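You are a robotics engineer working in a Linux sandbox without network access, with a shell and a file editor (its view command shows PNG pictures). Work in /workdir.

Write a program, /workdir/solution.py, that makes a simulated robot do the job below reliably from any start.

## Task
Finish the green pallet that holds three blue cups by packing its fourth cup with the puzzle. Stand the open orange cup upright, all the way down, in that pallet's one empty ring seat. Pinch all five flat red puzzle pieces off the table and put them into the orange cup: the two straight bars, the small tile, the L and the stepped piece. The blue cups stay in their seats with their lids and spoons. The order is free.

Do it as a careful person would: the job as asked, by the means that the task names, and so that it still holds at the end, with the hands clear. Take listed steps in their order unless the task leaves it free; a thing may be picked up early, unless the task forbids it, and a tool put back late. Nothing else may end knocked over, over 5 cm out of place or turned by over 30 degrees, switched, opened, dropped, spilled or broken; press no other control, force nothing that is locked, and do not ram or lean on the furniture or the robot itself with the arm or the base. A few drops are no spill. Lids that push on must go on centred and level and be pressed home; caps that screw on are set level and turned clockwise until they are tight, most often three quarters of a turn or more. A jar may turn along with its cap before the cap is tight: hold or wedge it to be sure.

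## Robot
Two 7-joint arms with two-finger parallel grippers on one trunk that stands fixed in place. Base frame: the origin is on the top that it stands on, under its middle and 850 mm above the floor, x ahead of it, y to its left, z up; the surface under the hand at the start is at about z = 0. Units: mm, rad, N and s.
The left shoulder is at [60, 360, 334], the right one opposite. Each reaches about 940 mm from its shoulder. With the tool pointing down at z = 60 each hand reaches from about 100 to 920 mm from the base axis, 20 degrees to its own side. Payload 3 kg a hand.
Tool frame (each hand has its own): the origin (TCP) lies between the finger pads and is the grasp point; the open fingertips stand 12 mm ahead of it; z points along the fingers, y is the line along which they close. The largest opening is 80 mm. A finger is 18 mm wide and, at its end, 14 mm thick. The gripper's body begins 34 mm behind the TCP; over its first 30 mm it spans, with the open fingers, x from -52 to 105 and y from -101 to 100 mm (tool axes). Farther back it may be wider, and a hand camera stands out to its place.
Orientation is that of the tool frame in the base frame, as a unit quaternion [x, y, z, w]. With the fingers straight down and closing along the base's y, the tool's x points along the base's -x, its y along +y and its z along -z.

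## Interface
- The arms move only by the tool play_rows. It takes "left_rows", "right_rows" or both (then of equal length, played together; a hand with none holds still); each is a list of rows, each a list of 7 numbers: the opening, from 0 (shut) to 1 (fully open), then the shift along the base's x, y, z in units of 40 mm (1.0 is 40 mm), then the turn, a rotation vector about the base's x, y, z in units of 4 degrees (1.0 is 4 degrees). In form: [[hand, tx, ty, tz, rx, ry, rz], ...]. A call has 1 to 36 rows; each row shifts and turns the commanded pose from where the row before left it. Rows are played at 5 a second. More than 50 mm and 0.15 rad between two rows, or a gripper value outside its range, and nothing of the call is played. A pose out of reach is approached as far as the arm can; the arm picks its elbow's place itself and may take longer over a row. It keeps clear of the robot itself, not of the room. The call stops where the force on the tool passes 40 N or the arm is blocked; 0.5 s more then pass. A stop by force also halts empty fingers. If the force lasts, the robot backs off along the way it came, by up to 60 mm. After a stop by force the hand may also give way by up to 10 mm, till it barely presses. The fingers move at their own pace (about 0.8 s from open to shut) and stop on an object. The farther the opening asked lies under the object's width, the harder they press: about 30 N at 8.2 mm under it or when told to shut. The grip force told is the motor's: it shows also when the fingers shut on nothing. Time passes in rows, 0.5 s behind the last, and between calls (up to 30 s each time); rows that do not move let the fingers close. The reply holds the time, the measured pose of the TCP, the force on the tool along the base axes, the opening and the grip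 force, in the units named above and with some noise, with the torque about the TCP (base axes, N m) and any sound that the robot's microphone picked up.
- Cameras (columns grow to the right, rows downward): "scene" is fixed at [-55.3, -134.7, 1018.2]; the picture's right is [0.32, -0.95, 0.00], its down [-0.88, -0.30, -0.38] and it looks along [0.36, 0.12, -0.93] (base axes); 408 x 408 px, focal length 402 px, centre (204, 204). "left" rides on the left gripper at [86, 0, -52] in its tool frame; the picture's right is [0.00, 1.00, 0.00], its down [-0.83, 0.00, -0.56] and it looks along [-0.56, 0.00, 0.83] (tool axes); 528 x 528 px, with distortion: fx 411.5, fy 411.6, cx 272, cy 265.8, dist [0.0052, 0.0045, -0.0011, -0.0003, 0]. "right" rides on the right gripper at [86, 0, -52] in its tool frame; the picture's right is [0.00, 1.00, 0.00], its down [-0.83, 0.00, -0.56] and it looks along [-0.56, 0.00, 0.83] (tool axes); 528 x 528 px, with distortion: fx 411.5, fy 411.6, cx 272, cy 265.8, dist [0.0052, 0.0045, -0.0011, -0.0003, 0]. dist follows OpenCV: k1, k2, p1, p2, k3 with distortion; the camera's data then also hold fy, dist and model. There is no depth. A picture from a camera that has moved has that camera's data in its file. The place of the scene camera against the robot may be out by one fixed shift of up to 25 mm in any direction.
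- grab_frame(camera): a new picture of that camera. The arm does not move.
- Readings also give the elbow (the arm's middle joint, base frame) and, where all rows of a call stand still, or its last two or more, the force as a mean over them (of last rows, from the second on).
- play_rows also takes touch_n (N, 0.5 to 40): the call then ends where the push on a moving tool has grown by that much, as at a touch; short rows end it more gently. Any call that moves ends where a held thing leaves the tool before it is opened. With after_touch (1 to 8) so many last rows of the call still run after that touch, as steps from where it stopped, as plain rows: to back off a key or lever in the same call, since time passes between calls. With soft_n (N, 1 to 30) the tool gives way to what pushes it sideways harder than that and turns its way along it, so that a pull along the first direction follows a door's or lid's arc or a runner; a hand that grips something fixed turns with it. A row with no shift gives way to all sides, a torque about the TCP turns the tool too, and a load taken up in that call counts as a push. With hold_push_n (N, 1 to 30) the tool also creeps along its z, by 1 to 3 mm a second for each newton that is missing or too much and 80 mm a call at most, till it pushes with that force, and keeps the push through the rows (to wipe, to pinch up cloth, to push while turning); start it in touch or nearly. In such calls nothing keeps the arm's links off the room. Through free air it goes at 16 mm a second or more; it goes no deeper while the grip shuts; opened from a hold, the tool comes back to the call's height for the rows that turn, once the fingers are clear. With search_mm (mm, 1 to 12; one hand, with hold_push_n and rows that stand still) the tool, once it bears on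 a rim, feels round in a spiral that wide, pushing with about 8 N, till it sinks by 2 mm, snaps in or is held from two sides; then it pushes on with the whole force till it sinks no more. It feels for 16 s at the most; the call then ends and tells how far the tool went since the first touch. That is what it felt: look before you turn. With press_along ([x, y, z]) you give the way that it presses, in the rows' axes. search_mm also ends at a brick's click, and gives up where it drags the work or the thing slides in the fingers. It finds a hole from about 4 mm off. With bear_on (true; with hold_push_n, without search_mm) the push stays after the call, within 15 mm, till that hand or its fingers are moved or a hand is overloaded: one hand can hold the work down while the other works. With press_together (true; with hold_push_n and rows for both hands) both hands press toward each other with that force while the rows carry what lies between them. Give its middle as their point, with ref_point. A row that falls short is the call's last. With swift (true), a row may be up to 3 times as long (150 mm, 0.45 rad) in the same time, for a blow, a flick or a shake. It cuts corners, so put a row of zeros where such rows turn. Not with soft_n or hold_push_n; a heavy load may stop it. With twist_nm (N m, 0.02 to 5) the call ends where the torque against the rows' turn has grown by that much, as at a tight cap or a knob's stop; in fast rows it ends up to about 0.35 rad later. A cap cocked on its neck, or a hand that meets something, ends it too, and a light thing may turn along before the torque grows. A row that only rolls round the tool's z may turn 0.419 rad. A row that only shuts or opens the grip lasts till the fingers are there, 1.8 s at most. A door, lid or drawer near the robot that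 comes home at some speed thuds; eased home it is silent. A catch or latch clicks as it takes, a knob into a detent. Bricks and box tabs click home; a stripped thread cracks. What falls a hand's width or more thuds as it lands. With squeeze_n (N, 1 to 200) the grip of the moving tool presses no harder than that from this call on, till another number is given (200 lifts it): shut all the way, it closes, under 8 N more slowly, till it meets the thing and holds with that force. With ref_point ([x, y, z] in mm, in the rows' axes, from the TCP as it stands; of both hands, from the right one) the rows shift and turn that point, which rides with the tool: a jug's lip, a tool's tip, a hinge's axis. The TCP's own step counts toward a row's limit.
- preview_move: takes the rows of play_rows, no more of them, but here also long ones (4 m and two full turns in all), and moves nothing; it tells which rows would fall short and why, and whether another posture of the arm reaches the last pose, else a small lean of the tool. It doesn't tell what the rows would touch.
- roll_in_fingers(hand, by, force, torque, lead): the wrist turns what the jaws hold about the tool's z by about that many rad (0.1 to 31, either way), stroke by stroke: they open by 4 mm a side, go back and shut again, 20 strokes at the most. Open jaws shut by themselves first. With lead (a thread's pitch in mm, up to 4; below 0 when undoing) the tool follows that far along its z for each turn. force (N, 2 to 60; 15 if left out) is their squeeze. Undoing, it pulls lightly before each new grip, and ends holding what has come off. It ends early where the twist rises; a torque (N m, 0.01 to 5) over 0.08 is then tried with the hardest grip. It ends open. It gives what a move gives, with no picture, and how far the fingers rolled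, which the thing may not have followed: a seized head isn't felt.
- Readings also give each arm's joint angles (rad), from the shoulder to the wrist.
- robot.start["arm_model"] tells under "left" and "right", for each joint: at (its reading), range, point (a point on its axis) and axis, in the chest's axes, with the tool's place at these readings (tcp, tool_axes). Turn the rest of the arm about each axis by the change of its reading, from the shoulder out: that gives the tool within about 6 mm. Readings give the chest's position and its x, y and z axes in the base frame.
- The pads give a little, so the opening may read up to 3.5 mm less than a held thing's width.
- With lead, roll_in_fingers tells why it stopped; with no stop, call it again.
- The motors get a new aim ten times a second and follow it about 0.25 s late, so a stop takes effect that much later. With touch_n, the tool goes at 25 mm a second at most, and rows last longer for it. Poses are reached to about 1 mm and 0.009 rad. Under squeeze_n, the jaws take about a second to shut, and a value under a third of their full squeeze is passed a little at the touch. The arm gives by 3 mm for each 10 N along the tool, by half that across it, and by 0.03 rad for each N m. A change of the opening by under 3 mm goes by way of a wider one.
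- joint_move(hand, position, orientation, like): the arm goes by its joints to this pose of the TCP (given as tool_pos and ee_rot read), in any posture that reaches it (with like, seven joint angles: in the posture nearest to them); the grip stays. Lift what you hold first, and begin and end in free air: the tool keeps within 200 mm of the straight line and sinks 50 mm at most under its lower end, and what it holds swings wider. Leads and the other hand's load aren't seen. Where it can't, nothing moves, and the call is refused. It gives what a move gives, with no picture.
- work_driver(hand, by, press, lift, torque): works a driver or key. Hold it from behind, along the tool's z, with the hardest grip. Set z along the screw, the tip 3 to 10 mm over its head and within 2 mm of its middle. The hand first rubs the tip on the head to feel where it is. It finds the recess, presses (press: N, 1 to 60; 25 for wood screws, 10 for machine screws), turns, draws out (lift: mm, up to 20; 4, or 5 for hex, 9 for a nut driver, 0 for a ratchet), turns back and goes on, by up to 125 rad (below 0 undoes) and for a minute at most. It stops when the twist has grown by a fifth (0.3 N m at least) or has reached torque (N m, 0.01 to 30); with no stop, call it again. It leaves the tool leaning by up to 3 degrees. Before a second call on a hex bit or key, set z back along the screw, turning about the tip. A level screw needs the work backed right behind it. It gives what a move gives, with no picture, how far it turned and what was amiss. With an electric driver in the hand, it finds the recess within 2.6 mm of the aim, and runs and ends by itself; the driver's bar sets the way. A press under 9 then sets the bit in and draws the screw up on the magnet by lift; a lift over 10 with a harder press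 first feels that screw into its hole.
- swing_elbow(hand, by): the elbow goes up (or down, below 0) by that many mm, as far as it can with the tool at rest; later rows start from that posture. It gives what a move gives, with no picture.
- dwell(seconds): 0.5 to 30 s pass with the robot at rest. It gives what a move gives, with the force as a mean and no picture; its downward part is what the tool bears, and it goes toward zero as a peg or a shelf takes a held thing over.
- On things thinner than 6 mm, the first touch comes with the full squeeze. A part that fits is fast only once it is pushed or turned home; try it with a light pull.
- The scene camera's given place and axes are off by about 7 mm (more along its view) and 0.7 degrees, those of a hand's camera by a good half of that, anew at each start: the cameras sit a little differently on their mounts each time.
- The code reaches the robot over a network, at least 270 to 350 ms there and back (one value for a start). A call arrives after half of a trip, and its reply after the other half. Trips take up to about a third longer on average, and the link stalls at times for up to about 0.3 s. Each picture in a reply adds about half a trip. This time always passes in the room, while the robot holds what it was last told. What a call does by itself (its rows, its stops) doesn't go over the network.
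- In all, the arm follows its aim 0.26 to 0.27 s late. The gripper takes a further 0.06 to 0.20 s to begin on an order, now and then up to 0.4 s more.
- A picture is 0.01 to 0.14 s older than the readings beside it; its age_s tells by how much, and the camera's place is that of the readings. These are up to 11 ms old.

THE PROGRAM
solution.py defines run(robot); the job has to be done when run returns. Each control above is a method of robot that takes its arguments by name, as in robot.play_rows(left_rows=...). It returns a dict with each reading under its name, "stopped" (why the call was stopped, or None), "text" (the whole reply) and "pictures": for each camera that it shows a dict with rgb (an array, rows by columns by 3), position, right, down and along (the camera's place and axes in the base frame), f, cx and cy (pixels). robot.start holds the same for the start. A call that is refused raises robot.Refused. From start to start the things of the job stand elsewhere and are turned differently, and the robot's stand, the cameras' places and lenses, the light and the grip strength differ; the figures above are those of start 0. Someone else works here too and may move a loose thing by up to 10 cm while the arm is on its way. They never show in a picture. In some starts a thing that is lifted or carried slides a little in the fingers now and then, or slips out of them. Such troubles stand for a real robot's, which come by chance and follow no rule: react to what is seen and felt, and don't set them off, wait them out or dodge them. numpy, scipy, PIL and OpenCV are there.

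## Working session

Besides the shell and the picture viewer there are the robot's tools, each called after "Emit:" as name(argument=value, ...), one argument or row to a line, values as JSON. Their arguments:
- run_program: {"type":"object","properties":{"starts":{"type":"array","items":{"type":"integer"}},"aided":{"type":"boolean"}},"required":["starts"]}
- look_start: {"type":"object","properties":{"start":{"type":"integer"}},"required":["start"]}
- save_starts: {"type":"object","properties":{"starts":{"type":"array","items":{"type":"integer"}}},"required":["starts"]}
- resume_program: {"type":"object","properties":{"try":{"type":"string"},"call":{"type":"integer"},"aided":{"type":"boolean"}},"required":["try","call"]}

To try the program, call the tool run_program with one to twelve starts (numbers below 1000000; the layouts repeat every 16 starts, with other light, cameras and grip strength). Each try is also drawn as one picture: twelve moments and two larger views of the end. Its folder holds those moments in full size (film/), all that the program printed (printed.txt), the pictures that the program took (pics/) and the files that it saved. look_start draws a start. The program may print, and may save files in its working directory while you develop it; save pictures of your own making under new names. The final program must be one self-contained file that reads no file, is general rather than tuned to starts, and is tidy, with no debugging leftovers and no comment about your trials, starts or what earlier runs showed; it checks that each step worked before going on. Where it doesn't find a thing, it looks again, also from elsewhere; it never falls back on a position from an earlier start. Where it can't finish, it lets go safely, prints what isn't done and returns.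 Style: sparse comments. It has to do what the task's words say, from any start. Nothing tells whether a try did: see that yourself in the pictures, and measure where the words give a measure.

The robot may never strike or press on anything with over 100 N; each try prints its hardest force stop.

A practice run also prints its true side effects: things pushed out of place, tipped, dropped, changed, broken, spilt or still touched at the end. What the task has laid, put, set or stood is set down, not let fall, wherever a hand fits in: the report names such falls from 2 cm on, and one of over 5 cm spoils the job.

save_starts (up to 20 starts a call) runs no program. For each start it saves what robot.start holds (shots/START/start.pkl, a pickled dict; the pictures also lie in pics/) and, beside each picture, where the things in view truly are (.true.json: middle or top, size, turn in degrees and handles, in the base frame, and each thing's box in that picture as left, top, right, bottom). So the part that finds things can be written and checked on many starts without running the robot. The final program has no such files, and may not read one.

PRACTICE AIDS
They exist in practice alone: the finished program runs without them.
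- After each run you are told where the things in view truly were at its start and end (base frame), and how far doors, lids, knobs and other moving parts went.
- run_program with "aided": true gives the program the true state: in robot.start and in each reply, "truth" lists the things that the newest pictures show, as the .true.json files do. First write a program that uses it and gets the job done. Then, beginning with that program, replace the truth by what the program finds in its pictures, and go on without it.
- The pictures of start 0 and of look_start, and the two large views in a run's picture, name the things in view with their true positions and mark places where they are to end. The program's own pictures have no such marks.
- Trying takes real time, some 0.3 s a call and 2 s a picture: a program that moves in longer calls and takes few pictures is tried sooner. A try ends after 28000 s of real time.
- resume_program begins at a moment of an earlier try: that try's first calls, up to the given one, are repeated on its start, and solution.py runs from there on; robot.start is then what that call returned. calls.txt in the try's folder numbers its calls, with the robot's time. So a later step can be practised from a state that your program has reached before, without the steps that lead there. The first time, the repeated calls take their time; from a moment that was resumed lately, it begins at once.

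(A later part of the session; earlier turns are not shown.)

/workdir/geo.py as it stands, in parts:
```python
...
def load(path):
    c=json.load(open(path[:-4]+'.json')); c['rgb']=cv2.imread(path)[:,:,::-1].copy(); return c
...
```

Emit:
run_program(
  starts=[502,504,505,506,507,500,501,511,496,499,510,508],
)

```text
start 502: the program ran to its end; ended at 434 s after 178 calls; force stops 0; side effects: none; picture: runs/025_start502/film.png
truly, at the start (base frame, mm): cup middle [404.0, -40.0, 48.0], turned 22.0 degrees; loaded pallet front right seat top [453.0, 245.0, 27.0], turned -90.0 degrees; L-shaped puzzle piece middle [370.0, -383.0, 3.0], turned -73.0 degrees; stepped puzzle piece middle [293.0, -297.0, 3.0], turned -27.0 degrees; puzzle tile middle [587.0, -335.0, 3.0], turned -161.0 degrees; puzzle bar middle [571.0, -142.0, 3.0], turned -138.0 degrees; puzzle bar middle [509.0, -437.0, 3.0], turned 18.0 degrees; suction tool middle [524.0, -608.0, 60.0], turned -152.0 degrees; lid stopper middle [555.0, 234.0, 131.0], turned to 0.0 degrees (shut 0.0, open 80.0); coffee spoon middle [596.0, 207.0, 92.0], turned -66.0 degrees; cup lid middle [570.0, 248.0, 119.0], turned -54.0 degrees; cup middle [572.0, 239.0, 75.0], turned -54.0 degrees; cup pallet middle [250.0, -605.0, 25.0], turned -90.0 degrees; lid stopper middle [578.0, 340.0, 131.0], turned to 0.0 degrees (shut 0.0, open 80.0); cup lid middle [451.0, 349.0, 119.0], turned 141.0 degrees; lid stopper middle [459.0, 368.0, 131.0], turned to 0.0 degrees (shut 0.0, open 80.0)
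truly, at the end (base frame, mm): cup middle [459.0, 253.0, 75.0], turned 47.0 degrees; loaded pallet front right seat top [453.0, 245.0, 27.0], turned -90.0 degrees; L-shaped puzzle piece middle [452.0, 253.0, 61.0], turned -19.0 degrees; stepped puzzle piece middle [454.0, 246.0, 37.0], turned 37.0 degrees; puzzle tile middle [445.0, 247.0, 54.0], turned -105.0 degrees; puzzle bar middle [451.0, 245.0, 48.0], turned -101.0 degrees; puzzle bar middle [452.0, 245.0, 42.0], turned 87.0 degrees; lid stopper middle [555.0, 234.0, 131.0], turned to 0.0 degrees (shut 0.0, open 80.0); cup lid middle [570.0, 248.0, 119.0], turned -54.0 degrees; cup lid middle [451.0, 349.0, 119.0], turned 141.0 degrees; lid stopper middle [459.0, 368.0, 131.0], turned to 0.0 degrees (shut 0.0, open 80.0); coffee spoon middle [596.0, 207.0, 92.0], turned -62.0 degrees; lid stopper middle [578.0, 340.0, 131.0], turned to 0.0 degrees (shut 0.0, open 80.0); cup lid middle [565.0, 353.0, 119.0], turned 74.0 degrees; coffee spoon middle [415.0, 382.0, 92.0], turned 133.0 degrees; cup middle [572.0, 239.0, 75.0], turned -54.0 degrees
truly, parts that move: lid stopper turns from 0 (shut) to 80 (open) degrees: 0 at the start, 0 to 0 on the way, 0 at the end; lid stopper turns from 0 (shut) to 80 (open) degrees: 0 at the start, 0 to 0 on the way, 0 at the end; lid stopper turns from 0 (shut) to 80 (open) degrees: 0 at the start, 0 to 0 on the way, 0 at the end; lid stopper turns from 0 (shut) to 80 (open) degrees: 0 at the start, 0 to 0 on the way, 0 at the end
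Setback: the piece slipped out as it was lifted
Done: the cup is seated and holds the five red pieces.

start 504: the program ran to its end; ended at 377 s after 154 calls; force stops 0; side effects: none; picture: runs/025_start504/film.png
truly, at the start (base frame, mm): cup middle [340.0, -17.0, 48.0], turned -20.0 degrees; loaded pallet front right seat top [398.0, 140.0, 27.0], turned -90.0 degrees; L-shaped puzzle piece middle [527.0, -392.0, 3.0], turned -143.0 degrees; stepped puzzle piece middle [398.0, -217.0, 3.0], turned 116.0 degrees; puzzle tile middle [393.0, -402.0, 3.0], turned -134.0 degrees; puzzle bar middle [444.0, -333.0, 3.0], turned 169.0 degrees; puzzle bar middle [530.0, -289.0, 3.0], turned -86.0 degrees; coffee spoon middle [541.0, 102.0, 92.0], turned -66.0 degrees; lid stopper middle [500.0, 130.0, 131.0], turned to 0.0 degrees (shut 0.0, open 80.0); cup lid middle [515.0, 143.0, 119.0], turned -54.0 degrees; cup middle [517.0, 134.0, 75.0], turned -54.0 degrees; cup lid middle [510.0, 248.0, 119.0], turned 74.0 degrees; cup lid middle [395.0, 244.0, 119.0], turned 141.0 degrees; cup middle [514.0, 256.0, 75.0], turned 74.0 degrees; suction tool middle [525.0, -608.0, 60.0], turned -152.0 degrees; cup pallet middle [455.0, 194.0, 25.0], turned -90.0 degrees
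truly, at the end (base frame, mm): cup middle [404.0, 146.0, 75.0], turned 47.0 degrees; loaded pallet front right seat top [398.0, 140.0, 27.0], turned -90.0 degrees; L-shaped puzzle piece middle [408.0, 145.0, 55.0], turned -90.0 degrees; stepped puzzle piece middle [406.0, 145.0, 47.0], turned 157.0 degrees; puzzle tile middle [396.0, 149.0, 60.0], turned -61.0 degrees; puzzle bar middle [406.0, 133.0, 47.0], turned -118.0 degrees; puzzle bar middle [392.0, 132.0, 41.0], turned -40.0 degrees; lid stopper middle [500.0, 130.0, 131.0], turned to 0.0 degrees (shut 0.0, open 80.0); cup lid middle [515.0, 143.0, 119.0], turned -54.0 degrees; cup lid middle [395.0, 244.0, 119.0], turned 141.0 degrees; lid stopper middle [404.0, 263.0, 131.0], turned to 0.0 degrees (shut 0.0, open 80.0); coffee spoon middle [541.0, 102.0, 92.0], turned -62.0 degrees; lid stopper middle [523.0, 235.0, 131.0], turned to 0.0 degrees (shut 0.0, open 80.0); cup lid middle [510.0, 248.0, 119.0], turned 74.0 degrees; coffee spoon middle [360.0, 277.0, 92.0], turned 133.0 degrees; cup middle [517.0, 134.0, 75.0], turned -54.0 degrees
truly, parts that move: lid stopper turns from 0 (shut) to 80 (open) degrees: 0 at the start, 0 to 0 on the way, 0 at the end; lid stopper turns from 0 (shut) to 80 (open) degrees: 0 at the start, 0 to 0 on the way, 0 at the end; lid stopper turns from 0 (shut) to 80 (open) degrees: 0 at the start, 0 to 0 on the way, 0 at the end; lid stopper turns from 0 (shut) to 80 (open) degrees: 0 at the start, 0 to 0 on the way, 0 at the end
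Done: the cup is seated and holds the five red pieces.

start 505: the program ran to its end; ended at 539 s after 231 calls; force stops 0; side effects: none; picture: runs/025_start505/film.png
truly, at the start (base frame, mm): cup middle [229.0, -54.0, 48.0], turned 108.0 degrees; loaded pallet front right seat top [366.0, 140.0, 27.0], turned -90.0 degrees; L-shaped puzzle piece middle [373.0, -283.0, 3.0], turned 161.0 degrees; stepped puzzle piece middle [542.0, -425.0, 3.0], turned -176.0 degrees; puzzle tile middle [346.0, -601.0, 3.0], turned -127.0 degrees; puzzle bar middle [446.0, -88.0, 3.0], turned 119.0 degrees; puzzle bar middle [384.0, -208.0, 3.0], turned -29.0 degrees; coffee spoon middle [509.0, 102.0, 92.0], turned -66.0 degrees; cup middle [485.0, 134.0, 75.0], turned -54.0 degrees; suction tool middle [475.0, -608.0, 60.0], turned -152.0 degrees; cup pallet middle [423.0, 194.0, 25.0], turned -90.0 degrees; cup lid middle [363.0, 244.0, 119.0], turned 141.0 degrees; lid stopper middle [372.0, 263.0, 131.0], turned to 0.0 degrees (shut 0.0, open 80.0); cup middle [359.0, 252.0, 75.0], turned 141.0 degrees; cup pallet middle [200.0, -605.0, 25.0], turned -90.0 degrees
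truly, at the end (base frame, mm): cup middle [371.0, 147.0, 75.0], turned 44.0 degrees; loaded pallet front right seat top [366.0, 140.0, 27.0], turned -90.0 degrees; L-shaped puzzle piece middle [364.0, 142.0, 50.0], turned -119.0 degrees; stepped puzzle piece middle [361.0, 141.0, 55.0], turned -141.0 degrees; puzzle tile middle [356.0, 138.0, 58.0], turned -54.0 degrees; puzzle bar middle [361.0, 146.0, 69.0], turned 128.0 degrees; puzzle bar middle [364.0, 154.0, 73.0], turned 7.0 degrees; lid stopper middle [468.0, 130.0, 131.0], turned to 0.0 degrees (shut 0.0, open 80.0); cup lid middle [483.0, 143.0, 119.0], turned -54.0 degrees; cup lid middle [363.0, 244.0, 119.0], turned 141.0 degrees; lid stopper middle [372.0, 263.0, 131.0], turned to 0.0 degrees (shut 0.0, open 80.0); coffee spoon middle [509.0, 102.0, 92.0], turned -62.0 degrees; lid stopper middle [491.0, 235.0, 131.0], turned to 0.0 degrees (shut 0.0, open 80.0); cup lid middle [478.0, 248.0, 119.0], turned 74.0 degrees; coffee spoon middle [328.0, 277.0, 92.0], turned 133.0 degrees; cup middle [485.0, 134.0, 75.0], turned -54.0 degrees
truly, parts that move: lid stopper turns from 0 (shut) to 80 (open) degrees: 0 at the start, 0 to 0 on the way, 0 at the end; lid stopper turns from 0 (shut) to 80 (open) degrees: 0 at the start, 0 to 0 on the way, 0 at the end; lid stopper turns from 0 (shut) to 80 (open) degrees: 0 at the start, 0 to 0 on the way, 0 at the end; lid stopper turns from 0 (shut) to 80 (open) degrees: 0 at the start, 0 to 0 on the way, 0 at the end
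Setback: a move ended early (stopped in row 4 (right hand): the held thing left the tool; the commanded pose is now the measured one)
Setback: a move ended early (stopped in row 11 (right hand): the held thing left the tool; the commanded pose is now the measured one)
Setback: a move ended early (stopped in row 10 (right hand): the held thing left the tool; the commanded pose is now the measured one)
Done: the cup is seated and holds the five red pieces.

start 506: the program ran to its end; ended at 922 s after 360 calls; force stops 1, the hardest at 40 N; side effects: none; picture: runs/025_start506/film.png
truly, at the start (base frame, mm): cup middle [278.0, -89.0, 48.0], turned -159.0 degrees; loaded pallet front right seat top [453.0, 127.0, 27.0], turned -90.0 degrees; L-shaped puzzle piece middle [569.0, -245.0, 3.0], turned 57.0 degrees; stepped puzzle piece middle [516.0, -327.0, 3.0], turned 12.0 degrees; puzzle tile middle [285.0, -359.0, 3.0], turned -11.0 degrees; puzzle bar middle [513.0, -166.0, 3.0], turned 61.0 degrees; puzzle bar middle [508.0, -402.0, 3.0], turned -86.0 degrees; coffee spoon middle [596.0, 89.0, 92.0], turned -66.0 degrees; lid stopper middle [555.0, 117.0, 131.0], turned to 0.0 degrees (shut 0.0, open 80.0); cup lid middle [570.0, 130.0, 119.0], turned -54.0 degrees; suction tool middle [525.0, -558.0, 60.0], turned -152.0 degrees; lid stopper middle [578.0, 222.0, 131.0], turned to 0.0 degrees (shut 0.0, open 80.0); cup middle [572.0, 121.0, 75.0], turned -54.0 degrees; cup pallet middle [250.0, -555.0, 25.0], turned -90.0 degrees; cup lid middle [565.0, 235.0, 119.0], turned 74.0 degrees; cup lid middle [450.0, 231.0, 119.0], turned 141.0 degrees
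truly, at the end (base frame, mm): cup middle [459.0, 137.0, 75.0], turned 46.0 degrees; loaded pallet front right seat top [454.0, 131.0, 27.0], turned -91.0 degrees; L-shaped puzzle piece middle [453.0, 129.0, 44.0], turned 80.0 degrees; stepped puzzle piece middle [452.0, 135.0, 61.0], turned -70.0 degrees; puzzle tile middle [448.0, 138.0, 53.0], turned 40.0 degrees; puzzle bar middle [455.0, 129.0, 34.0], turned 48.0 degrees; puzzle bar middle [450.0, 133.0, 49.0], turned -32.0 degrees; lid stopper middle [557.0, 119.0, 131.0], turned to 3.1 degrees (shut 0.0, open 80.0); cup lid middle [573.0, 132.0, 119.0], turned -57.0 degrees; cup lid middle [455.0, 237.0, 119.0], turned 138.0 degrees; lid stopper middle [464.0, 254.0, 131.0], turned to 0.0 degrees (shut 0.0, open 80.0); coffee spoon middle [594.0, 92.0, 93.0], turned -49.0 degrees; lid stopper middle [580.0, 222.0, 131.0], turned to 0.0 degrees (shut 0.0, open 80.0); cup lid middle [567.0, 236.0, 119.0], turned 74.0 degrees; coffee spoon middle [424.0, 273.0, 93.0], turned 172.0 degrees; cup middle [575.0, 124.0, 75.0], turned -57.0 degrees
truly, parts that move: lid stopper turns from 0 (shut) to 80 (open) degrees: 0 at the start, 0 to 0 on the way, 0 at the end; lid stopper turns from 0 (shut) to 80 (open) degrees: 0 at the start, 0 to 0 on the way, 0 at the end; lid stopper turns from 0 (shut) to 80 (open) degrees: 0 at the start, 0 to 3.1 on the way, 3.1 at the end; lid stopper turns from 0 (shut) to 80 (open) degrees: 0 at the start, 0 to 0 on the way, 0 at the end; lid stopper turns from 0 (shut) to 80 (open) degrees: 0 at the start, 0 to 0 on the way, 0 at the end; lid stopper turns from 0 (shut) to 80 (open) degrees: 0 at the start, 0 to 0 on the way, 0 at the end; lid stopper turns from 0 (shut) to 80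 (open) degrees: 0 at the start, 0 to 0 on the way, 0 at the end; lid stopper turns from 0 (shut) to 80 (open) degrees: 0 at the start, 0 to 3.1 on the way, 3.1 at the end
Setback: a move ended early (stopped in row 8 (right hand): the held thing left the tool; the commanded pose is now the measured one)
Setback: the cup did not come between the fingers
Setback: the cup did not come between the fingers
Setback: the cup did not come between the fingers
Setback: a move ended early (stopped in row 7 (right hand): the force on the tool passed its limit at 40 N (the readings are from after the stop); the commanded pose is now the measured one)
Setback: a move ended early (stopped in row 20 (right hand): the held thing left the tool; the commanded pose is now the measured one)
Done: the cup is seated and holds the five red pieces.

start 507: the program ran to its end; ended at 573 s after 242 calls; force stops 0; side effects: none; picture: runs/025_start507/film.png
truly, at the start (base frame, mm): cup middle [342.0, -169.0, 48.0], turned 88.0 degrees; loaded pallet front right seat top [453.0, 121.0, 27.0], turned -90.0 degrees; L-shaped puzzle piece middle [509.0, -158.0, 3.0], turned 4.0 degrees; stepped puzzle piece middle [664.0, -660.0, -5.0], turned -86.0 degrees; puzzle tile middle [255.0, -285.0, 3.0], turned -101.0 degrees; puzzle bar middle [420.0, -249.0, 3.0], turned -49.0 degrees; puzzle bar middle [556.0, -374.0, 3.0], turned 124.0 degrees; suction tool middle [525.0, -558.0, 60.0], turned -152.0 degrees; lid stopper middle [555.0, 111.0, 131.0], turned to 0.0 degrees (shut 0.0, open 80.0); coffee spoon middle [596.0, 83.0, 92.0], turned -66.0 degrees; cup lid middle [570.0, 124.0, 119.0], turned -54.0 degrees; cup pallet middle [250.0, -555.0, 25.0],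 turned -90.0 degrees; cup middle [572.0, 115.0, 75.0], turned -54.0 degrees; lid stopper middle [578.0, 216.0, 131.0], turned to 0.0 degrees (shut 0.0, open 80.0); cup lid middle [450.0, 225.0, 119.0], turned 141.0 degrees; lid stopper middle [459.0, 244.0, 131.0], turned to 0.0 degrees (shut 0.0, open 80.0)
truly, at the end (base frame, mm): cup middle [458.0, 127.0, 75.0], turned 45.0 degrees; loaded pallet front right seat top [453.0, 121.0, 27.0], turned -90.0 degrees; L-shaped puzzle piece middle [447.0, 124.0, 45.0], turned 43.0 degrees; stepped puzzle piece middle [456.0, 121.0, 65.0], turned -22.0 degrees; puzzle tile middle [461.0, 123.0, 57.0], turned -70.0 degrees; puzzle bar middle [452.0, 114.0, 45.0], turned -1.0 degrees; puzzle bar middle [452.0, 113.0, 51.0], turned 178.0 degrees; lid stopper middle [555.0, 111.0, 131.0], turned to 0.0 degrees (shut 0.0, open 80.0); cup lid middle [570.0, 124.0, 119.0], turned -54.0 degrees; cup lid middle [450.0, 225.0, 119.0], turned 141.0 degrees; lid stopper middle [459.0, 244.0, 131.0], turned to 0.0 degrees (shut 0.0, open 80.0); coffee spoon middle [596.0, 83.0, 92.0], turned -61.0 degrees; lid stopper middle [578.0, 216.0, 131.0], turned to 0.0 degrees (shut 0.0, open 80.0); cup lid middle [565.0, 229.0, 119.0], turned 74.0 degrees; coffee spoon middle [415.0, 258.0, 92.0], turned 134.0 degrees; cup middle [572.0, 115.0, 75.0], turned -54.0 degrees
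truly, parts that move: lid stopper turns from 0 (shut) to 80 (open) degrees: 0 at the start, 0 to 0 on the way, 0 at the end; lid stopper turns from 0 (shut) to 80 (open) degrees: 0 at the start, 0 to 0 on the way, 0 at the end; lid stopper turns from 0 (shut) to 80 (open) degrees: 0 at the start, 0 to 0 on the way, 0 at the end; lid stopper turns from 0 (shut) to 80 (open) degrees: 0 at the start, 0 to 0 on the way, 0 at the end
Setback: the fingers touched something above the piece's foot
Setback: the fingers touched something above the piece's foot
Done: the cup is seated and holds the five red pieces.

start 500: the program ran to its end; ended at 386 s after 148 calls; force stops 0; side effects: none; picture: runs/025_start500/film.png
truly, at the start (base frame, mm): cup middle [440.0, -63.0, 48.0], turned -7.0 degrees; loaded pallet front right seat top [453.0, 86.0, 27.0], turned -90.0 degrees; L-shaped puzzle piece middle [261.0, -169.0, 3.0], turned -32.0 degrees; stepped puzzle piece middle [626.0, -584.0, 3.0], turned -177.0 degrees; puzzle tile middle [244.0, -458.0, 3.0], turned 41.0 degrees; puzzle bar middle [465.0, -547.0, 3.0], turned -165.0 degrees; puzzle bar middle [535.0, -541.0, 3.0], turned 70.0 degrees; lid stopper middle [555.0, 76.0, 131.0], turned to 0.0 degrees (shut 0.0, open 80.0); coffee spoon middle [596.0, 48.0, 92.0], turned -66.0 degrees; cup lid middle [570.0, 89.0, 119.0], turned -54.0 degrees; suction tool middle [525.0, -608.0, 60.0], turned -152.0 degrees; cup middle [572.0, 80.0, 75.0], turned -54.0 degrees; lid stopper middle [578.0, 181.0, 131.0], turned to 0.0 degrees (shut 0.0, open 80.0); cup lid middle [565.0, 194.0, 119.0], turned 74.0 degrees; cup lid middle [450.0, 190.0, 119.0], turned 141.0 degrees; cup pallet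 middle [250.0, -605.0, 25.0], turned -90.0 degrees
truly, at the end (base frame, mm): cup middle [459.0, 93.0, 75.0], turned 42.0 degrees; loaded pallet front right seat top [453.0, 87.0, 27.0], turned -90.0 degrees; L-shaped puzzle piece middle [452.0, 90.0, 53.0], turned -8.0 degrees; stepped puzzle piece middle [454.0, 86.0, 40.0], turned -155.0 degrees; puzzle tile middle [451.0, 89.0, 46.0], turned 112.0 degrees; puzzle bar middle [455.0, 87.0, 34.0], turned -100.0 degrees; puzzle bar middle [452.0, 88.0, 59.0], turned 150.0 degrees; lid stopper middle [555.0, 76.0, 131.0], turned to 0.0 degrees (shut 0.0, open 80.0); cup lid middle [570.0, 89.0, 119.0], turned -54.0 degrees; cup lid middle [450.0, 190.0, 119.0], turned 141.0 degrees; lid stopper middle [459.0, 209.0, 131.0], turned to 0.0 degrees (shut 0.0, open 80.0); coffee spoon middle [596.0, 48.0, 92.0], turned -62.0 degrees; lid stopper middle [578.0, 181.0, 131.0], turned to 0.0 degrees (shut 0.0, open 80.0); cup lid middle [565.0, 194.0, 119.0], turned 74.0 degrees; coffee spoon middle [415.0, 223.0, 92.0], turned 133.0 degrees; cup middle [572.0, 80.0, 75.0], turned -54.0 degrees
truly, parts that move: lid stopper turns from 0 (shut) to 80 (open) degrees: 0 at the start, 0 to 0 on the way, 0 at the end; lid stopper turns from 0 (shut) to 80 (open) degrees: 0 at the start, 0 to 0 on the way, 0 at the end; lid stopper turns from 0 (shut) to 80 (open) degrees: 0 at the start, 0 to 0 on the way, 0 at the end; lid stopper turns from 0 (shut) to 80 (open) degrees: 0 at the start, 0 to 0 on the way, 0 at the end
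Done: the cup is seated and holds the five red pieces.

start 501: the program ran to its end; ended at 423 s after 181 calls; force stops 0; side effects: none; picture: runs/025_start501/film.png
truly, at the start (base frame, mm): cup middle [310.0, -30.0, 48.0], turned -52.0 degrees; loaded pallet front right seat top [330.0, 190.0, 27.0], turned -90.0 degrees; L-shaped puzzle piece middle [195.0, -303.0, 3.0], turned 13.0 degrees; stepped puzzle piece middle [254.0, -134.0, 3.0], turned -53.0 degrees; puzzle tile middle [110.0, -195.0, 3.0], turned 175.0 degrees; puzzle bar middle [624.0, -163.0, 3.0], turned -114.0 degrees; puzzle bar middle [361.0, -306.0, 3.0], turned -106.0 degrees; lid stopper middle [455.0, 285.0, 131.0], turned to 0.0 degrees (shut 0.0, open 80.0); cup lid middle [442.0, 298.0, 119.0], turned 74.0 degrees; coffee spoon middle [457.0, 343.0, 92.0], turned 62.0 degrees; lid stopper middle [336.0, 313.0, 131.0], turned to 0.0 degrees (shut 0.0, open 80.0); cup lid middle [328.0, 294.0, 119.0], turned 141.0 degrees; lid stopper middle [432.0, 179.0, 131.0], turned to 0.0 degrees (shut 0.0, open 80.0); cup lid middle [447.0, 193.0, 119.0], turned -54.0 degrees; cup middle [446.0, 305.0, 75.0], turned 74.0 degrees; coffee spoon middle [473.0, 152.0, 92.0], turned -66.0 degrees
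truly, at the end (base frame, mm): cup middle [337.0, 184.0, 75.0], turned -43.0 degrees; loaded pallet front right seat top [330.0, 190.0, 27.0], turned -90.0 degrees; L-shaped puzzle piece middle [329.0, 189.0, 51.0], turned 72.0 degrees; stepped puzzle piece middle [330.0, 189.0, 38.0], turned -27.0 degrees; puzzle tile middle [330.0, 199.0, 54.0], turned -177.0 degrees; puzzle bar middle [332.0, 191.0, 43.0], turned -66.0 degrees; puzzle bar middle [336.0, 195.0, 61.0], turned -57.0 degrees; lid stopper middle [432.0, 179.0, 131.0], turned to 0.0 degrees (shut 0.0, open 80.0); cup lid middle [447.0, 193.0, 119.0], turned -54.0 degrees; cup lid middle [328.0, 294.0, 119.0], turned 141.0 degrees; lid stopper middle [336.0, 313.0, 131.0], turned to 0.0 degrees (shut 0.0, open 80.0); coffee spoon middle [473.0, 152.0, 92.0], turned -61.0 degrees; lid stopper middle [455.0, 285.0, 131.0], turned to 0.0 degrees (shut 0.0, open 80.0); cup lid middle [442.0, 298.0, 119.0], turned 74.0 degrees; coffee spoon middle [292.0, 327.0, 92.0], turned 134.0 degrees; cup middle [449.0, 184.0, 75.0], turned -54.0 degrees
truly, parts that move: lid stopper turns from 0 (shut) to 80 (open) degrees: 0 at the start, 0 to 0 on the way, 0 at the end; lid stopper turns from 0 (shut) to 80 (open) degrees: 0 at the start, 0 to 0 on the way, 0 at the end; lid stopper turns from 0 (shut) to 80 (open) degrees: 0 at the start, 0 to 0 on the way, 0 at the end; lid stopper turns from 0 (shut) to 80 (open) degrees: 0 at the start, 0 to 0 on the way, 0 at the end
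Setback: the bar is not where it was
Done: the cup is seated and holds the five red pieces.

start 511: the program ran to its end; ended at 943 s after 399 calls; force stops 0; side effects: none; picture: runs/025_start511/film.png
truly, at the start (base frame, mm): cup middle [280.0, -95.0, 48.0], turned -159.0 degrees; loaded pallet front right seat top [453.0, 71.0, 27.0], turned -90.0 degrees; L-shaped puzzle piece middle [409.0, -346.0, 3.0], turned 63.0 degrees; stepped puzzle piece middle [430.0, -719.0, 41.0], turned 166.0 degrees; puzzle tile middle [594.0, -556.0, 3.0], turned 57.0 degrees; puzzle bar middle [576.0, -265.0, 3.0], turned -92.0 degrees; puzzle bar middle [470.0, -307.0, 3.0], turned 24.0 degrees; lid stopper middle [555.0, 61.0, 131.0], turned to 0.0 degrees (shut 0.0, open 80.0); coffee spoon middle [596.0, 33.0, 92.0], turned -66.0 degrees; cup lid middle [570.0, 74.0, 119.0], turned -54.0 degrees; cup middle [572.0, 65.0, 75.0], turned -54.0 degrees; lid stopper middle [578.0, 166.0, 131.0], turned to 0.0 degrees (shut 0.0, open 80.0); cup lid middle [450.0, 175.0, 119.0], turned 141.0 degrees; lid stopper middle [459.0, 194.0, 131.0], turned to 0.0 degrees (shut 0.0, open 80.0); cup lid middle [565.0, 179.0, 119.0], turned 74.0 degrees; suction tool middle [525.0, -608.0, 60.0], turned -152.0 degrees
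truly, at the end (base frame, mm): cup middle [459.0, 78.0, 75.0], turned 46.0 degrees; loaded pallet front right seat top [453.0, 72.0, 27.0], turned -90.0 degrees; L-shaped puzzle piece middle [451.0, 69.0, 53.0], turned 115.0 degrees; stepped puzzle piece middle [456.0, 76.0, 69.0], turned 6.0 degrees; puzzle tile middle [451.0, 79.0, 55.0], turned 120.0 degrees; puzzle bar middle [459.0, 79.0, 59.0], turned -38.0 degrees; puzzle bar middle [452.0, 73.0, 34.0], turned 64.0 degrees; lid stopper middle [555.0, 61.0, 131.0], turned to 0.0 degrees (shut 0.0, open 80.0); cup lid middle [570.0, 74.0, 119.0], turned -54.0 degrees; cup lid middle [450.0, 175.0, 119.0], turned 141.0 degrees; lid stopper middle [459.0, 194.0, 131.0], turned to 0.0 degrees (shut 0.0, open 80.0); coffee spoon middle [596.0, 33.0, 92.0], turned -62.0 degrees; lid stopper middle [578.0, 166.0, 131.0], turned to 0.0 degrees (shut 0.0, open 80.0); cup lid middle [565.0, 179.0, 119.0], turned 74.0 degrees; coffee spoon middle [415.0, 208.0, 92.0], turned 133.0 degrees; cup middle [572.0, 65.0, 75.0], turned -54.0 degrees
truly, parts that move: lid stopper turns from 0 (shut) to 80 (open) degrees: 0 at the start, 0 to 0 on the way, 0 at the end; lid stopper turns from 0 (shut) to 80 (open) degrees: 0 at the start, 0 to 0 on the way, 0 at the end; lid stopper turns from 0 (shut) to 80 (open) degrees: 0 at the start, 0 to 0 on the way, 0 at the end; lid stopper turns from 0 (shut) to 80 (open) degrees: 0 at the start, 0 to 0 on the way, 0 at the end
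Setback: the cup is not where it was
Setback: a move ended early (stopped in row 15 (right hand): the held thing left the tool; the commanded pose is now the measured one)
Setback: the piece slipped out as it was lifted
Setback: the hand cannot get at the stepped piece
Setback: the hand cannot get at the stepped piece
Setback: the fingertips cannot get at the piece
Setback: the hand cannot get at the stepped piece
Setback: the hand cannot get at the stepped piece
Setback: the hand cannot get at the stepped piece
Done: the cup is seated and holds the five red pieces.

start 496: the program ran to its end; ended at 344 s after 144 calls; force stops 0; side effects: none; picture: runs/025_start496/film.png
truly, at the start (base frame, mm): cup middle [215.0, -57.0, 48.0], turned -48.0 degrees; loaded pallet front right seat top [239.0, 119.0, 27.0], turned -45.0 degrees; L-shaped puzzle piece middle [339.0, -80.0, 3.0], turned 62.0 degrees; stepped puzzle piece middle [397.0, -428.0, 3.0], turned -162.0 degrees; puzzle tile middle [378.0, -284.0, 3.0], turned -159.0 degrees; puzzle bar middle [497.0, -67.0, 3.0], turned -164.0 degrees; puzzle bar middle [562.0, -218.0, 3.0], turned -25.0 degrees; cup lid middle [320.0, 204.0, 119.0], turned -9.0 degrees; puzzle tile middle [336.0, -237.0, 3.0], turned -45.0 degrees; cup pallet middle [569.0, -498.0, 25.0], turned -45.0 degrees; cup lid middle [242.0, 275.0, 119.0], turned 119.0 degrees
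truly, at the end (base frame, mm): cup middle [238.0, 129.0, 75.0], turned 94.0 degrees; loaded pallet front right seat top [239.0, 119.0, 27.0], turned -45.0 degrees; L-shaped puzzle piece middle [236.0, 119.0, 49.0], turned 97.0 degrees; stepped puzzle piece middle [240.0, 119.0, 54.0], turned -84.0 degrees; puzzle tile middle [240.0, 113.0, 59.0], turned -86.0 degrees; puzzle bar middle [239.0, 120.0, 34.0], turned -146.0 degrees; puzzle bar middle [239.0, 121.0, 40.0], turned 28.0 degrees; lid stopper middle [318.0, 184.0, 131.0], turned to 0.0 degrees (shut 0.0, open 80.0); cup lid middle [320.0, 204.0, 119.0], turned -9.0 degrees; cup lid middle [163.0, 191.0, 119.0], turned -174.0 degrees; lid stopper middle [157.0, 210.0, 131.0], turned to 0.0 degrees (shut 0.0, open 80.0); coffee spoon middle [366.0, 193.0, 92.0], turned -17.0 degrees; lid stopper middle [260.0, 275.0, 131.0], turned to 0.0 degrees (shut 0.0, open 80.0); coffee spoon middle [115.0, 189.0, 92.0], turned 178.0 degrees; cup lid middle [242.0, 275.0, 119.0], turned 119.0 degrees; cup middle [327.0, 199.0, 75.0], turned -9.0 degrees
truly, parts that move: lid stopper turns from 0 (shut) to 80 (open) degrees: 0 at the start, 0 to 0 on the way, 0 at the end; lid stopper turns from 0 (shut) to 80 (open) degrees: 0 at the start, 0 to 0 on the way, 0 at the end; lid stopper turns from 0 (shut) to 80 (open) degrees: 0 at the start, 0 to 0 on the way, 0 at the end; lid stopper turns from 0 (shut) to 80 (open) degrees: 0 at the start, 0 to 0 on the way, 0 at the end
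Done: the cup is seated and holds the five red pieces.

start 499: the program ran to its end; ended at 366 s after 150 calls; force stops 0; side effects: none; picture: runs/025_start499/film.png
truly, at the start (base frame, mm): cup middle [361.0, -57.0, 48.0], turned 176.0 degrees; loaded pallet front right seat top [421.0, 190.0, 27.0], turned -90.0 degrees; L-shaped puzzle piece middle [429.0, -175.0, 3.0], turned 5.0 degrees; stepped puzzle piece middle [567.0, -439.0, 3.0], turned -136.0 degrees; puzzle tile middle [389.0, -439.0, 3.0], turned -7.0 degrees; puzzle bar middle [464.0, -402.0, 3.0], turned 133.0 degrees; puzzle bar middle [367.0, -207.0, 3.0], turned -5.0 degrees; coffee spoon middle [564.0, 152.0, 92.0], turned -66.0 degrees; lid stopper middle [523.0, 180.0, 131.0], turned to 0.0 degrees (shut 0.0, open 80.0); cup lid middle [538.0, 193.0, 119.0], turned -54.0 degrees; cup middle [540.0, 184.0, 75.0], turned -54.0 degrees; lid stopper middle [546.0, 285.0, 131.0], turned to 0.0 degrees (shut 0.0, open 80.0); cup lid middle [533.0, 298.0, 119.0], turned 74.0 degrees; suction tool middle [525.0, -558.0, 60.0], turned -152.0 degrees; cup lid middle [418.0, 294.0, 119.0], turned 141.0 degrees; cup middle [537.0, 306.0, 75.0], turned 74.0 degrees
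truly, at the end (base frame, mm): cup middle [428.0, 197.0, 75.0], turned 44.0 degrees; loaded pallet front right seat top [421.0, 191.0, 27.0], turned -90.0 degrees; L-shaped puzzle piece middle [423.0, 190.0, 50.0], turned 37.0 degrees; stepped puzzle piece middle [428.0, 191.0, 61.0], turned -89.0 degrees; puzzle tile middle [433.0, 186.0, 65.0], turned 65.0 degrees; puzzle bar middle [424.0, 182.0, 54.0], turned -164.0 degrees; puzzle bar middle [414.0, 194.0, 40.0], turned 70.0 degrees; lid stopper middle [523.0, 180.0, 131.0], turned to 0.0 degrees (shut 0.0, open 80.0); cup lid middle [538.0, 193.0, 119.0], turned -54.0 degrees; cup lid middle [418.0, 294.0, 119.0], turned 141.0 degrees; lid stopper middle [427.0, 313.0, 131.0], turned to 0.0 degrees (shut 0.0, open 80.0); coffee spoon middle [564.0, 152.0, 92.0], turned -61.0 degrees; lid stopper middle [546.0, 285.0, 131.0], turned to 0.0 degrees (shut 0.0, open 80.0); cup lid middle [533.0, 298.0, 119.0], turned 74.0 degrees; coffee spoon middle [383.0, 327.0, 92.0], turned 134.0 degrees; cup middle [540.0, 184.0, 75.0], turned -54.0 degrees
truly, parts that move: lid stopper turns from 0 (shut) to 80 (open) degrees: 0 at the start, 0 to 0 on the way, 0 at the end; lid stopper turns from 0 (shut) to 80 (open) degrees: 0 at the start, 0 to 0 on the way, 0 at the end; lid stopper turns from 0 (shut) to 80 (open) degrees: 0 at the start, 0 to 0 on the way, 0 at the end; lid stopper turns from 0 (shut) to 80 (open) degrees: 0 at the start, 0 to 0 on the way, 0 at the end
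Done: the cup is seated and holds the five red pieces.

start 510: the program ran to its end; ended at 417 s after 173 calls; force stops 0; side effects: none; picture: runs/025_start510/film.png
truly, at the start (base frame, mm): cup middle [392.0, 98.0, 48.0], turned 74.0 degrees; loaded pallet front right seat top [453.0, 233.0, 27.0], turned -90.0 degrees; L-shaped puzzle piece middle [186.0, -181.0, 3.0], turned 94.0 degrees; stepped puzzle piece middle [338.0, -107.0, 3.0], turned -39.0 degrees; puzzle tile middle [450.0, -156.0, 3.0], turned -36.0 degrees; puzzle bar middle [604.0, -430.0, 3.0], turned 137.0 degrees; puzzle bar middle [452.0, -381.0, 3.0], turned -79.0 degrees; lid stopper middle [555.0, 223.0, 131.0], turned to 0.0 degrees (shut 0.0, open 80.0); coffee spoon middle [596.0, 195.0, 92.0], turned -66.0 degrees; cup lid middle [570.0, 236.0, 119.0], turned -54.0 degrees; lid stopper middle [578.0, 328.0, 131.0], turned to 0.0 degrees (shut 0.0, open 80.0); cup middle [572.0, 227.0, 75.0], turned -54.0 degrees; cup lid middle [565.0, 341.0, 119.0], turned 74.0 degrees; suction tool middle [525.0, -558.0, 60.0], turned -152.0 degrees; cup lid middle [450.0, 337.0, 119.0], turned 141.0 degrees; lid stopper middle [459.0, 356.0, 131.0], turned to 0.0 degrees (shut 0.0, open 80.0)
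truly, at the end (base frame, mm): cup middle [460.0, 239.0, 75.0], turned 42.0 degrees; loaded pallet front right seat top [453.0, 233.0, 27.0], turned -90.0 degrees; L-shaped puzzle piece middle [453.0, 233.0, 48.0], turned 74.0 degrees; stepped puzzle piece middle [450.0, 233.0, 54.0], turned -21.0 degrees; puzzle tile middle [454.0, 233.0, 60.0], turned -18.0 degrees; puzzle bar middle [453.0, 230.0, 40.0], turned -177.0 degrees; puzzle bar middle [453.0, 234.0, 34.0], turned -48.0 degrees; lid stopper middle [555.0, 223.0, 131.0], turned to 0.0 degrees (shut 0.0, open 80.0); cup lid middle [570.0, 236.0, 119.0], turned -54.0 degrees; cup lid middle [450.0, 337.0, 119.0], turned 141.0 degrees; lid stopper middle [459.0, 356.0, 131.0], turned to 0.0 degrees (shut 0.0, open 80.0); coffee spoon middle [596.0, 195.0, 92.0], turned -62.0 degrees; lid stopper middle [578.0, 328.0, 131.0], turned to 0.0 degrees (shut 0.0, open 80.0); cup lid middle [565.0, 341.0, 119.0], turned 74.0 degrees; coffee spoon middle [415.0, 370.0, 92.0], turned 133.0 degrees; cup middle [572.0, 227.0, 75.0], turned -54.0 degrees
truly, parts that move: lid stopper turns from 0 (shut) to 80 (open) degrees: 0 at the start, 0 to 0 on the way, 0 at the end; lid stopper turns from 0 (shut) to 80 (open) degrees: 0 at the start, 0 to 0 on the way, 0 at the end; lid stopper turns from 0 (shut) to 80 (open) degrees: 0 at the start, 0 to 0 on the way, 0 at the end; lid stopper turns from 0 (shut) to 80 (open) degrees: 0 at the start, 0 to 0 on the way, 0 at the end
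Setback: the piece is not squarely between the fingers
Done: the cup is seated and holds the five red pieces.

start 508: the program ran to its end; ended at 448 s after 181 calls; force stops 0; side effects: none; picture: runs/025_start508/film.png
truly, at the start (base frame, mm): cup middle [307.0, 7.0, 48.0], turned 158.0 degrees; loaded pallet front right seat top [347.0, 140.0, 27.0], turned -90.0 degrees; L-shaped puzzle piece middle [291.0, -445.0, 3.0], turned 41.0 degrees; stepped puzzle piece middle [540.0, -466.0, 3.0], turned -148.0 degrees; puzzle tile middle [287.0, -173.0, 3.0], turned -75.0 degrees; puzzle bar middle [278.0, -252.0, 3.0], turned 100.0 degrees; puzzle bar middle [492.0, -181.0, 3.0], turned 109.0 degrees; coffee spoon middle [490.0, 102.0, 92.0], turned -66.0 degrees; suction tool middle [524.0, -608.0, 60.0], turned -152.0 degrees; lid stopper middle [449.0, 129.0, 131.0], turned to 0.0 degrees (shut 0.0, open 80.0); cup lid middle [464.0, 143.0, 119.0], turned -54.0 degrees; cup middle [466.0, 134.0, 75.0], turned -54.0 degrees; lid stopper middle [472.0, 235.0, 131.0], turned to 0.0 degrees (shut 0.0, open 80.0); cup lid middle [459.0, 248.0, 119.0], turned 74.0 degrees; cup pallet middle [250.0, -605.0, 25.0], turned -90.0 degrees; cup middle [463.0, 255.0, 75.0], turned 74.0 degrees
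truly, at the end (base frame, mm): cup middle [353.0, 146.0, 75.0], turned 47.0 degrees; loaded pallet front right seat top [347.0, 140.0, 27.0], turned -90.0 degrees; L-shaped puzzle piece middle [342.0, 132.0, 59.0], turned 111.0 degrees; stepped puzzle piece middle [338.0, 142.0, 53.0], turned -70.0 degrees; puzzle tile middle [353.0, 145.0, 44.0], turned -46.0 degrees; puzzle bar middle [344.0, 135.0, 40.0], turned 146.0 degrees; puzzle bar middle [348.0, 141.0, 34.0], turned 146.0 degrees; lid stopper middle [449.0, 129.0, 131.0], turned to 0.0 degrees (shut 0.0, open 80.0); cup lid middle [464.0, 143.0, 119.0], turned -54.0 degrees; cup lid middle [345.0, 244.0, 119.0], turned 141.0 degrees; lid stopper middle [353.0, 263.0, 131.0], turned to 0.0 degrees (shut 0.0, open 80.0); coffee spoon middle [490.0, 102.0, 92.0], turned -62.0 degrees; lid stopper middle [472.0, 235.0, 131.0], turned to 0.0 degrees (shut 0.0, open 80.0); cup lid middle [459.0, 248.0, 119.0], turned 74.0 degrees; coffee spoon middle [309.0, 277.0, 92.0], turned 133.0 degrees; cup middle [466.0, 134.0, 75.0], turned -54.0 degrees
truly, parts that move: lid stopper turns from 0 (shut) to 80 (open) degrees: 0 at the start, 0 to 0 on the way, 0 at the end; lid stopper turns from 0 (shut) to 80 (open) degrees: 0 at the start, 0 to 0 on the way, 0 at the end; lid stopper turns from 0 (shut) to 80 (open) degrees: 0 at the start, 0 to 0 on the way, 0 at the end; lid stopper turns from 0 (shut) to 80 (open) degrees: 0 at the start, 0 to 0 on the way, 0 at the end
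Setback: the cup did not come between the fingers
Done: the cup is seated and holds the five red pieces.
```

```bash
cd /workdir
python3 - <<'E'
import json,glob,numpy as np
L=open('/workdir/runs/025_start506/calls.txt').read().strip().split('\n')
g=[l.split() for l in L if 'grab' in l]
fs=[f for f in sorted(glob.glob('/workdir/runs/025_start506/pics/*right.json')) if '/000_' not in f]
print(len(g),len(fs))
for c,f in list(zip(g,fs))[12:75]:
    d=json.load(open(f)); print(c[0],f[-14:-11],np.round(d['position']).astype(int),end=' | ')
E
```

```text
131 131
28 037 [390  38 460] | 30 040 [411  80 304] | 32 042 [ 258 -265  372] | 34 045 [278 -98 420] | 37 049 [ 385 -102  209] | 44 059 [249 -90 540] | 46 061 [189  39 493] | 48 064 [312 -60 514] | 50 066 [366   6 448] | 52 068 [ 447 -203  502] | 54 071 [ 385 -303  540] | 56 073 [ 475 -397  500] | 58 075 [ 428 -590  507] | 60 078 [ 344 -525  539] | 62 081 [ 322 -152  348] | 64 083 [333  17 396] | 66 086 [504 -19 355] | 68 088 [507 204 304] | 71 092 [402  57 185] | 76 098 [251 -90 539] | 78 100 [189  39 492] | 80 103 [312 -60 513] | 82 105 [366   5 448] | 84 107 [ 447 -205  500] | 86 109 [ 385 -302  541] | 88 112 [ 475 -396  501] | 90 114 [ 428 -589  508] | 92 116 [ 345 -525  542] | 94 119 [ 323 -153  346] | 96 121 [334  16 397] | 98 123 [504 -19 355] | 100 125 [506 205 302] | 104 131 [398  60 184] | 109 136 [248 -90 539] | 111 138 [189  38 494] | 113 141 [312 -60 514] | 115 143 [367   6 448] | 117 145 [ 445 -204  501] | 119 147 [ 384 -304  542] | 121 149 [ 475 -397  501] | 123 152 [ 428 -590  507] | 125 154 [ 345 -524  539] | 127 157 [ 323 -153  348] | 129 159 [334  17 395] | 131 161 [505 -19 355] | 133 163 [508 203 303] | 137 168 [414  44 179] | 142 173 [248 -91 540] | 144 176 [189  40 493] | 146 178 [312 -60 514] | 148 180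 [368   5 448] | 150 182 [ 447 -204  500] | 152 184 [ 384 -303  540] | 154 186 [ 475 -396  501] | 158 191 [ 429 -591  508] | 160 193 [ 346 -525  541] | 162 196 [ 323 -153  347] | 164 198 [334  16 394] | 166 200 [505 -20 353] | 168 202 [508 203 302] | 174 209 [247 -91 540] | 176 211 [190  38 494] | 178 213 [311 -59 513] | 
```

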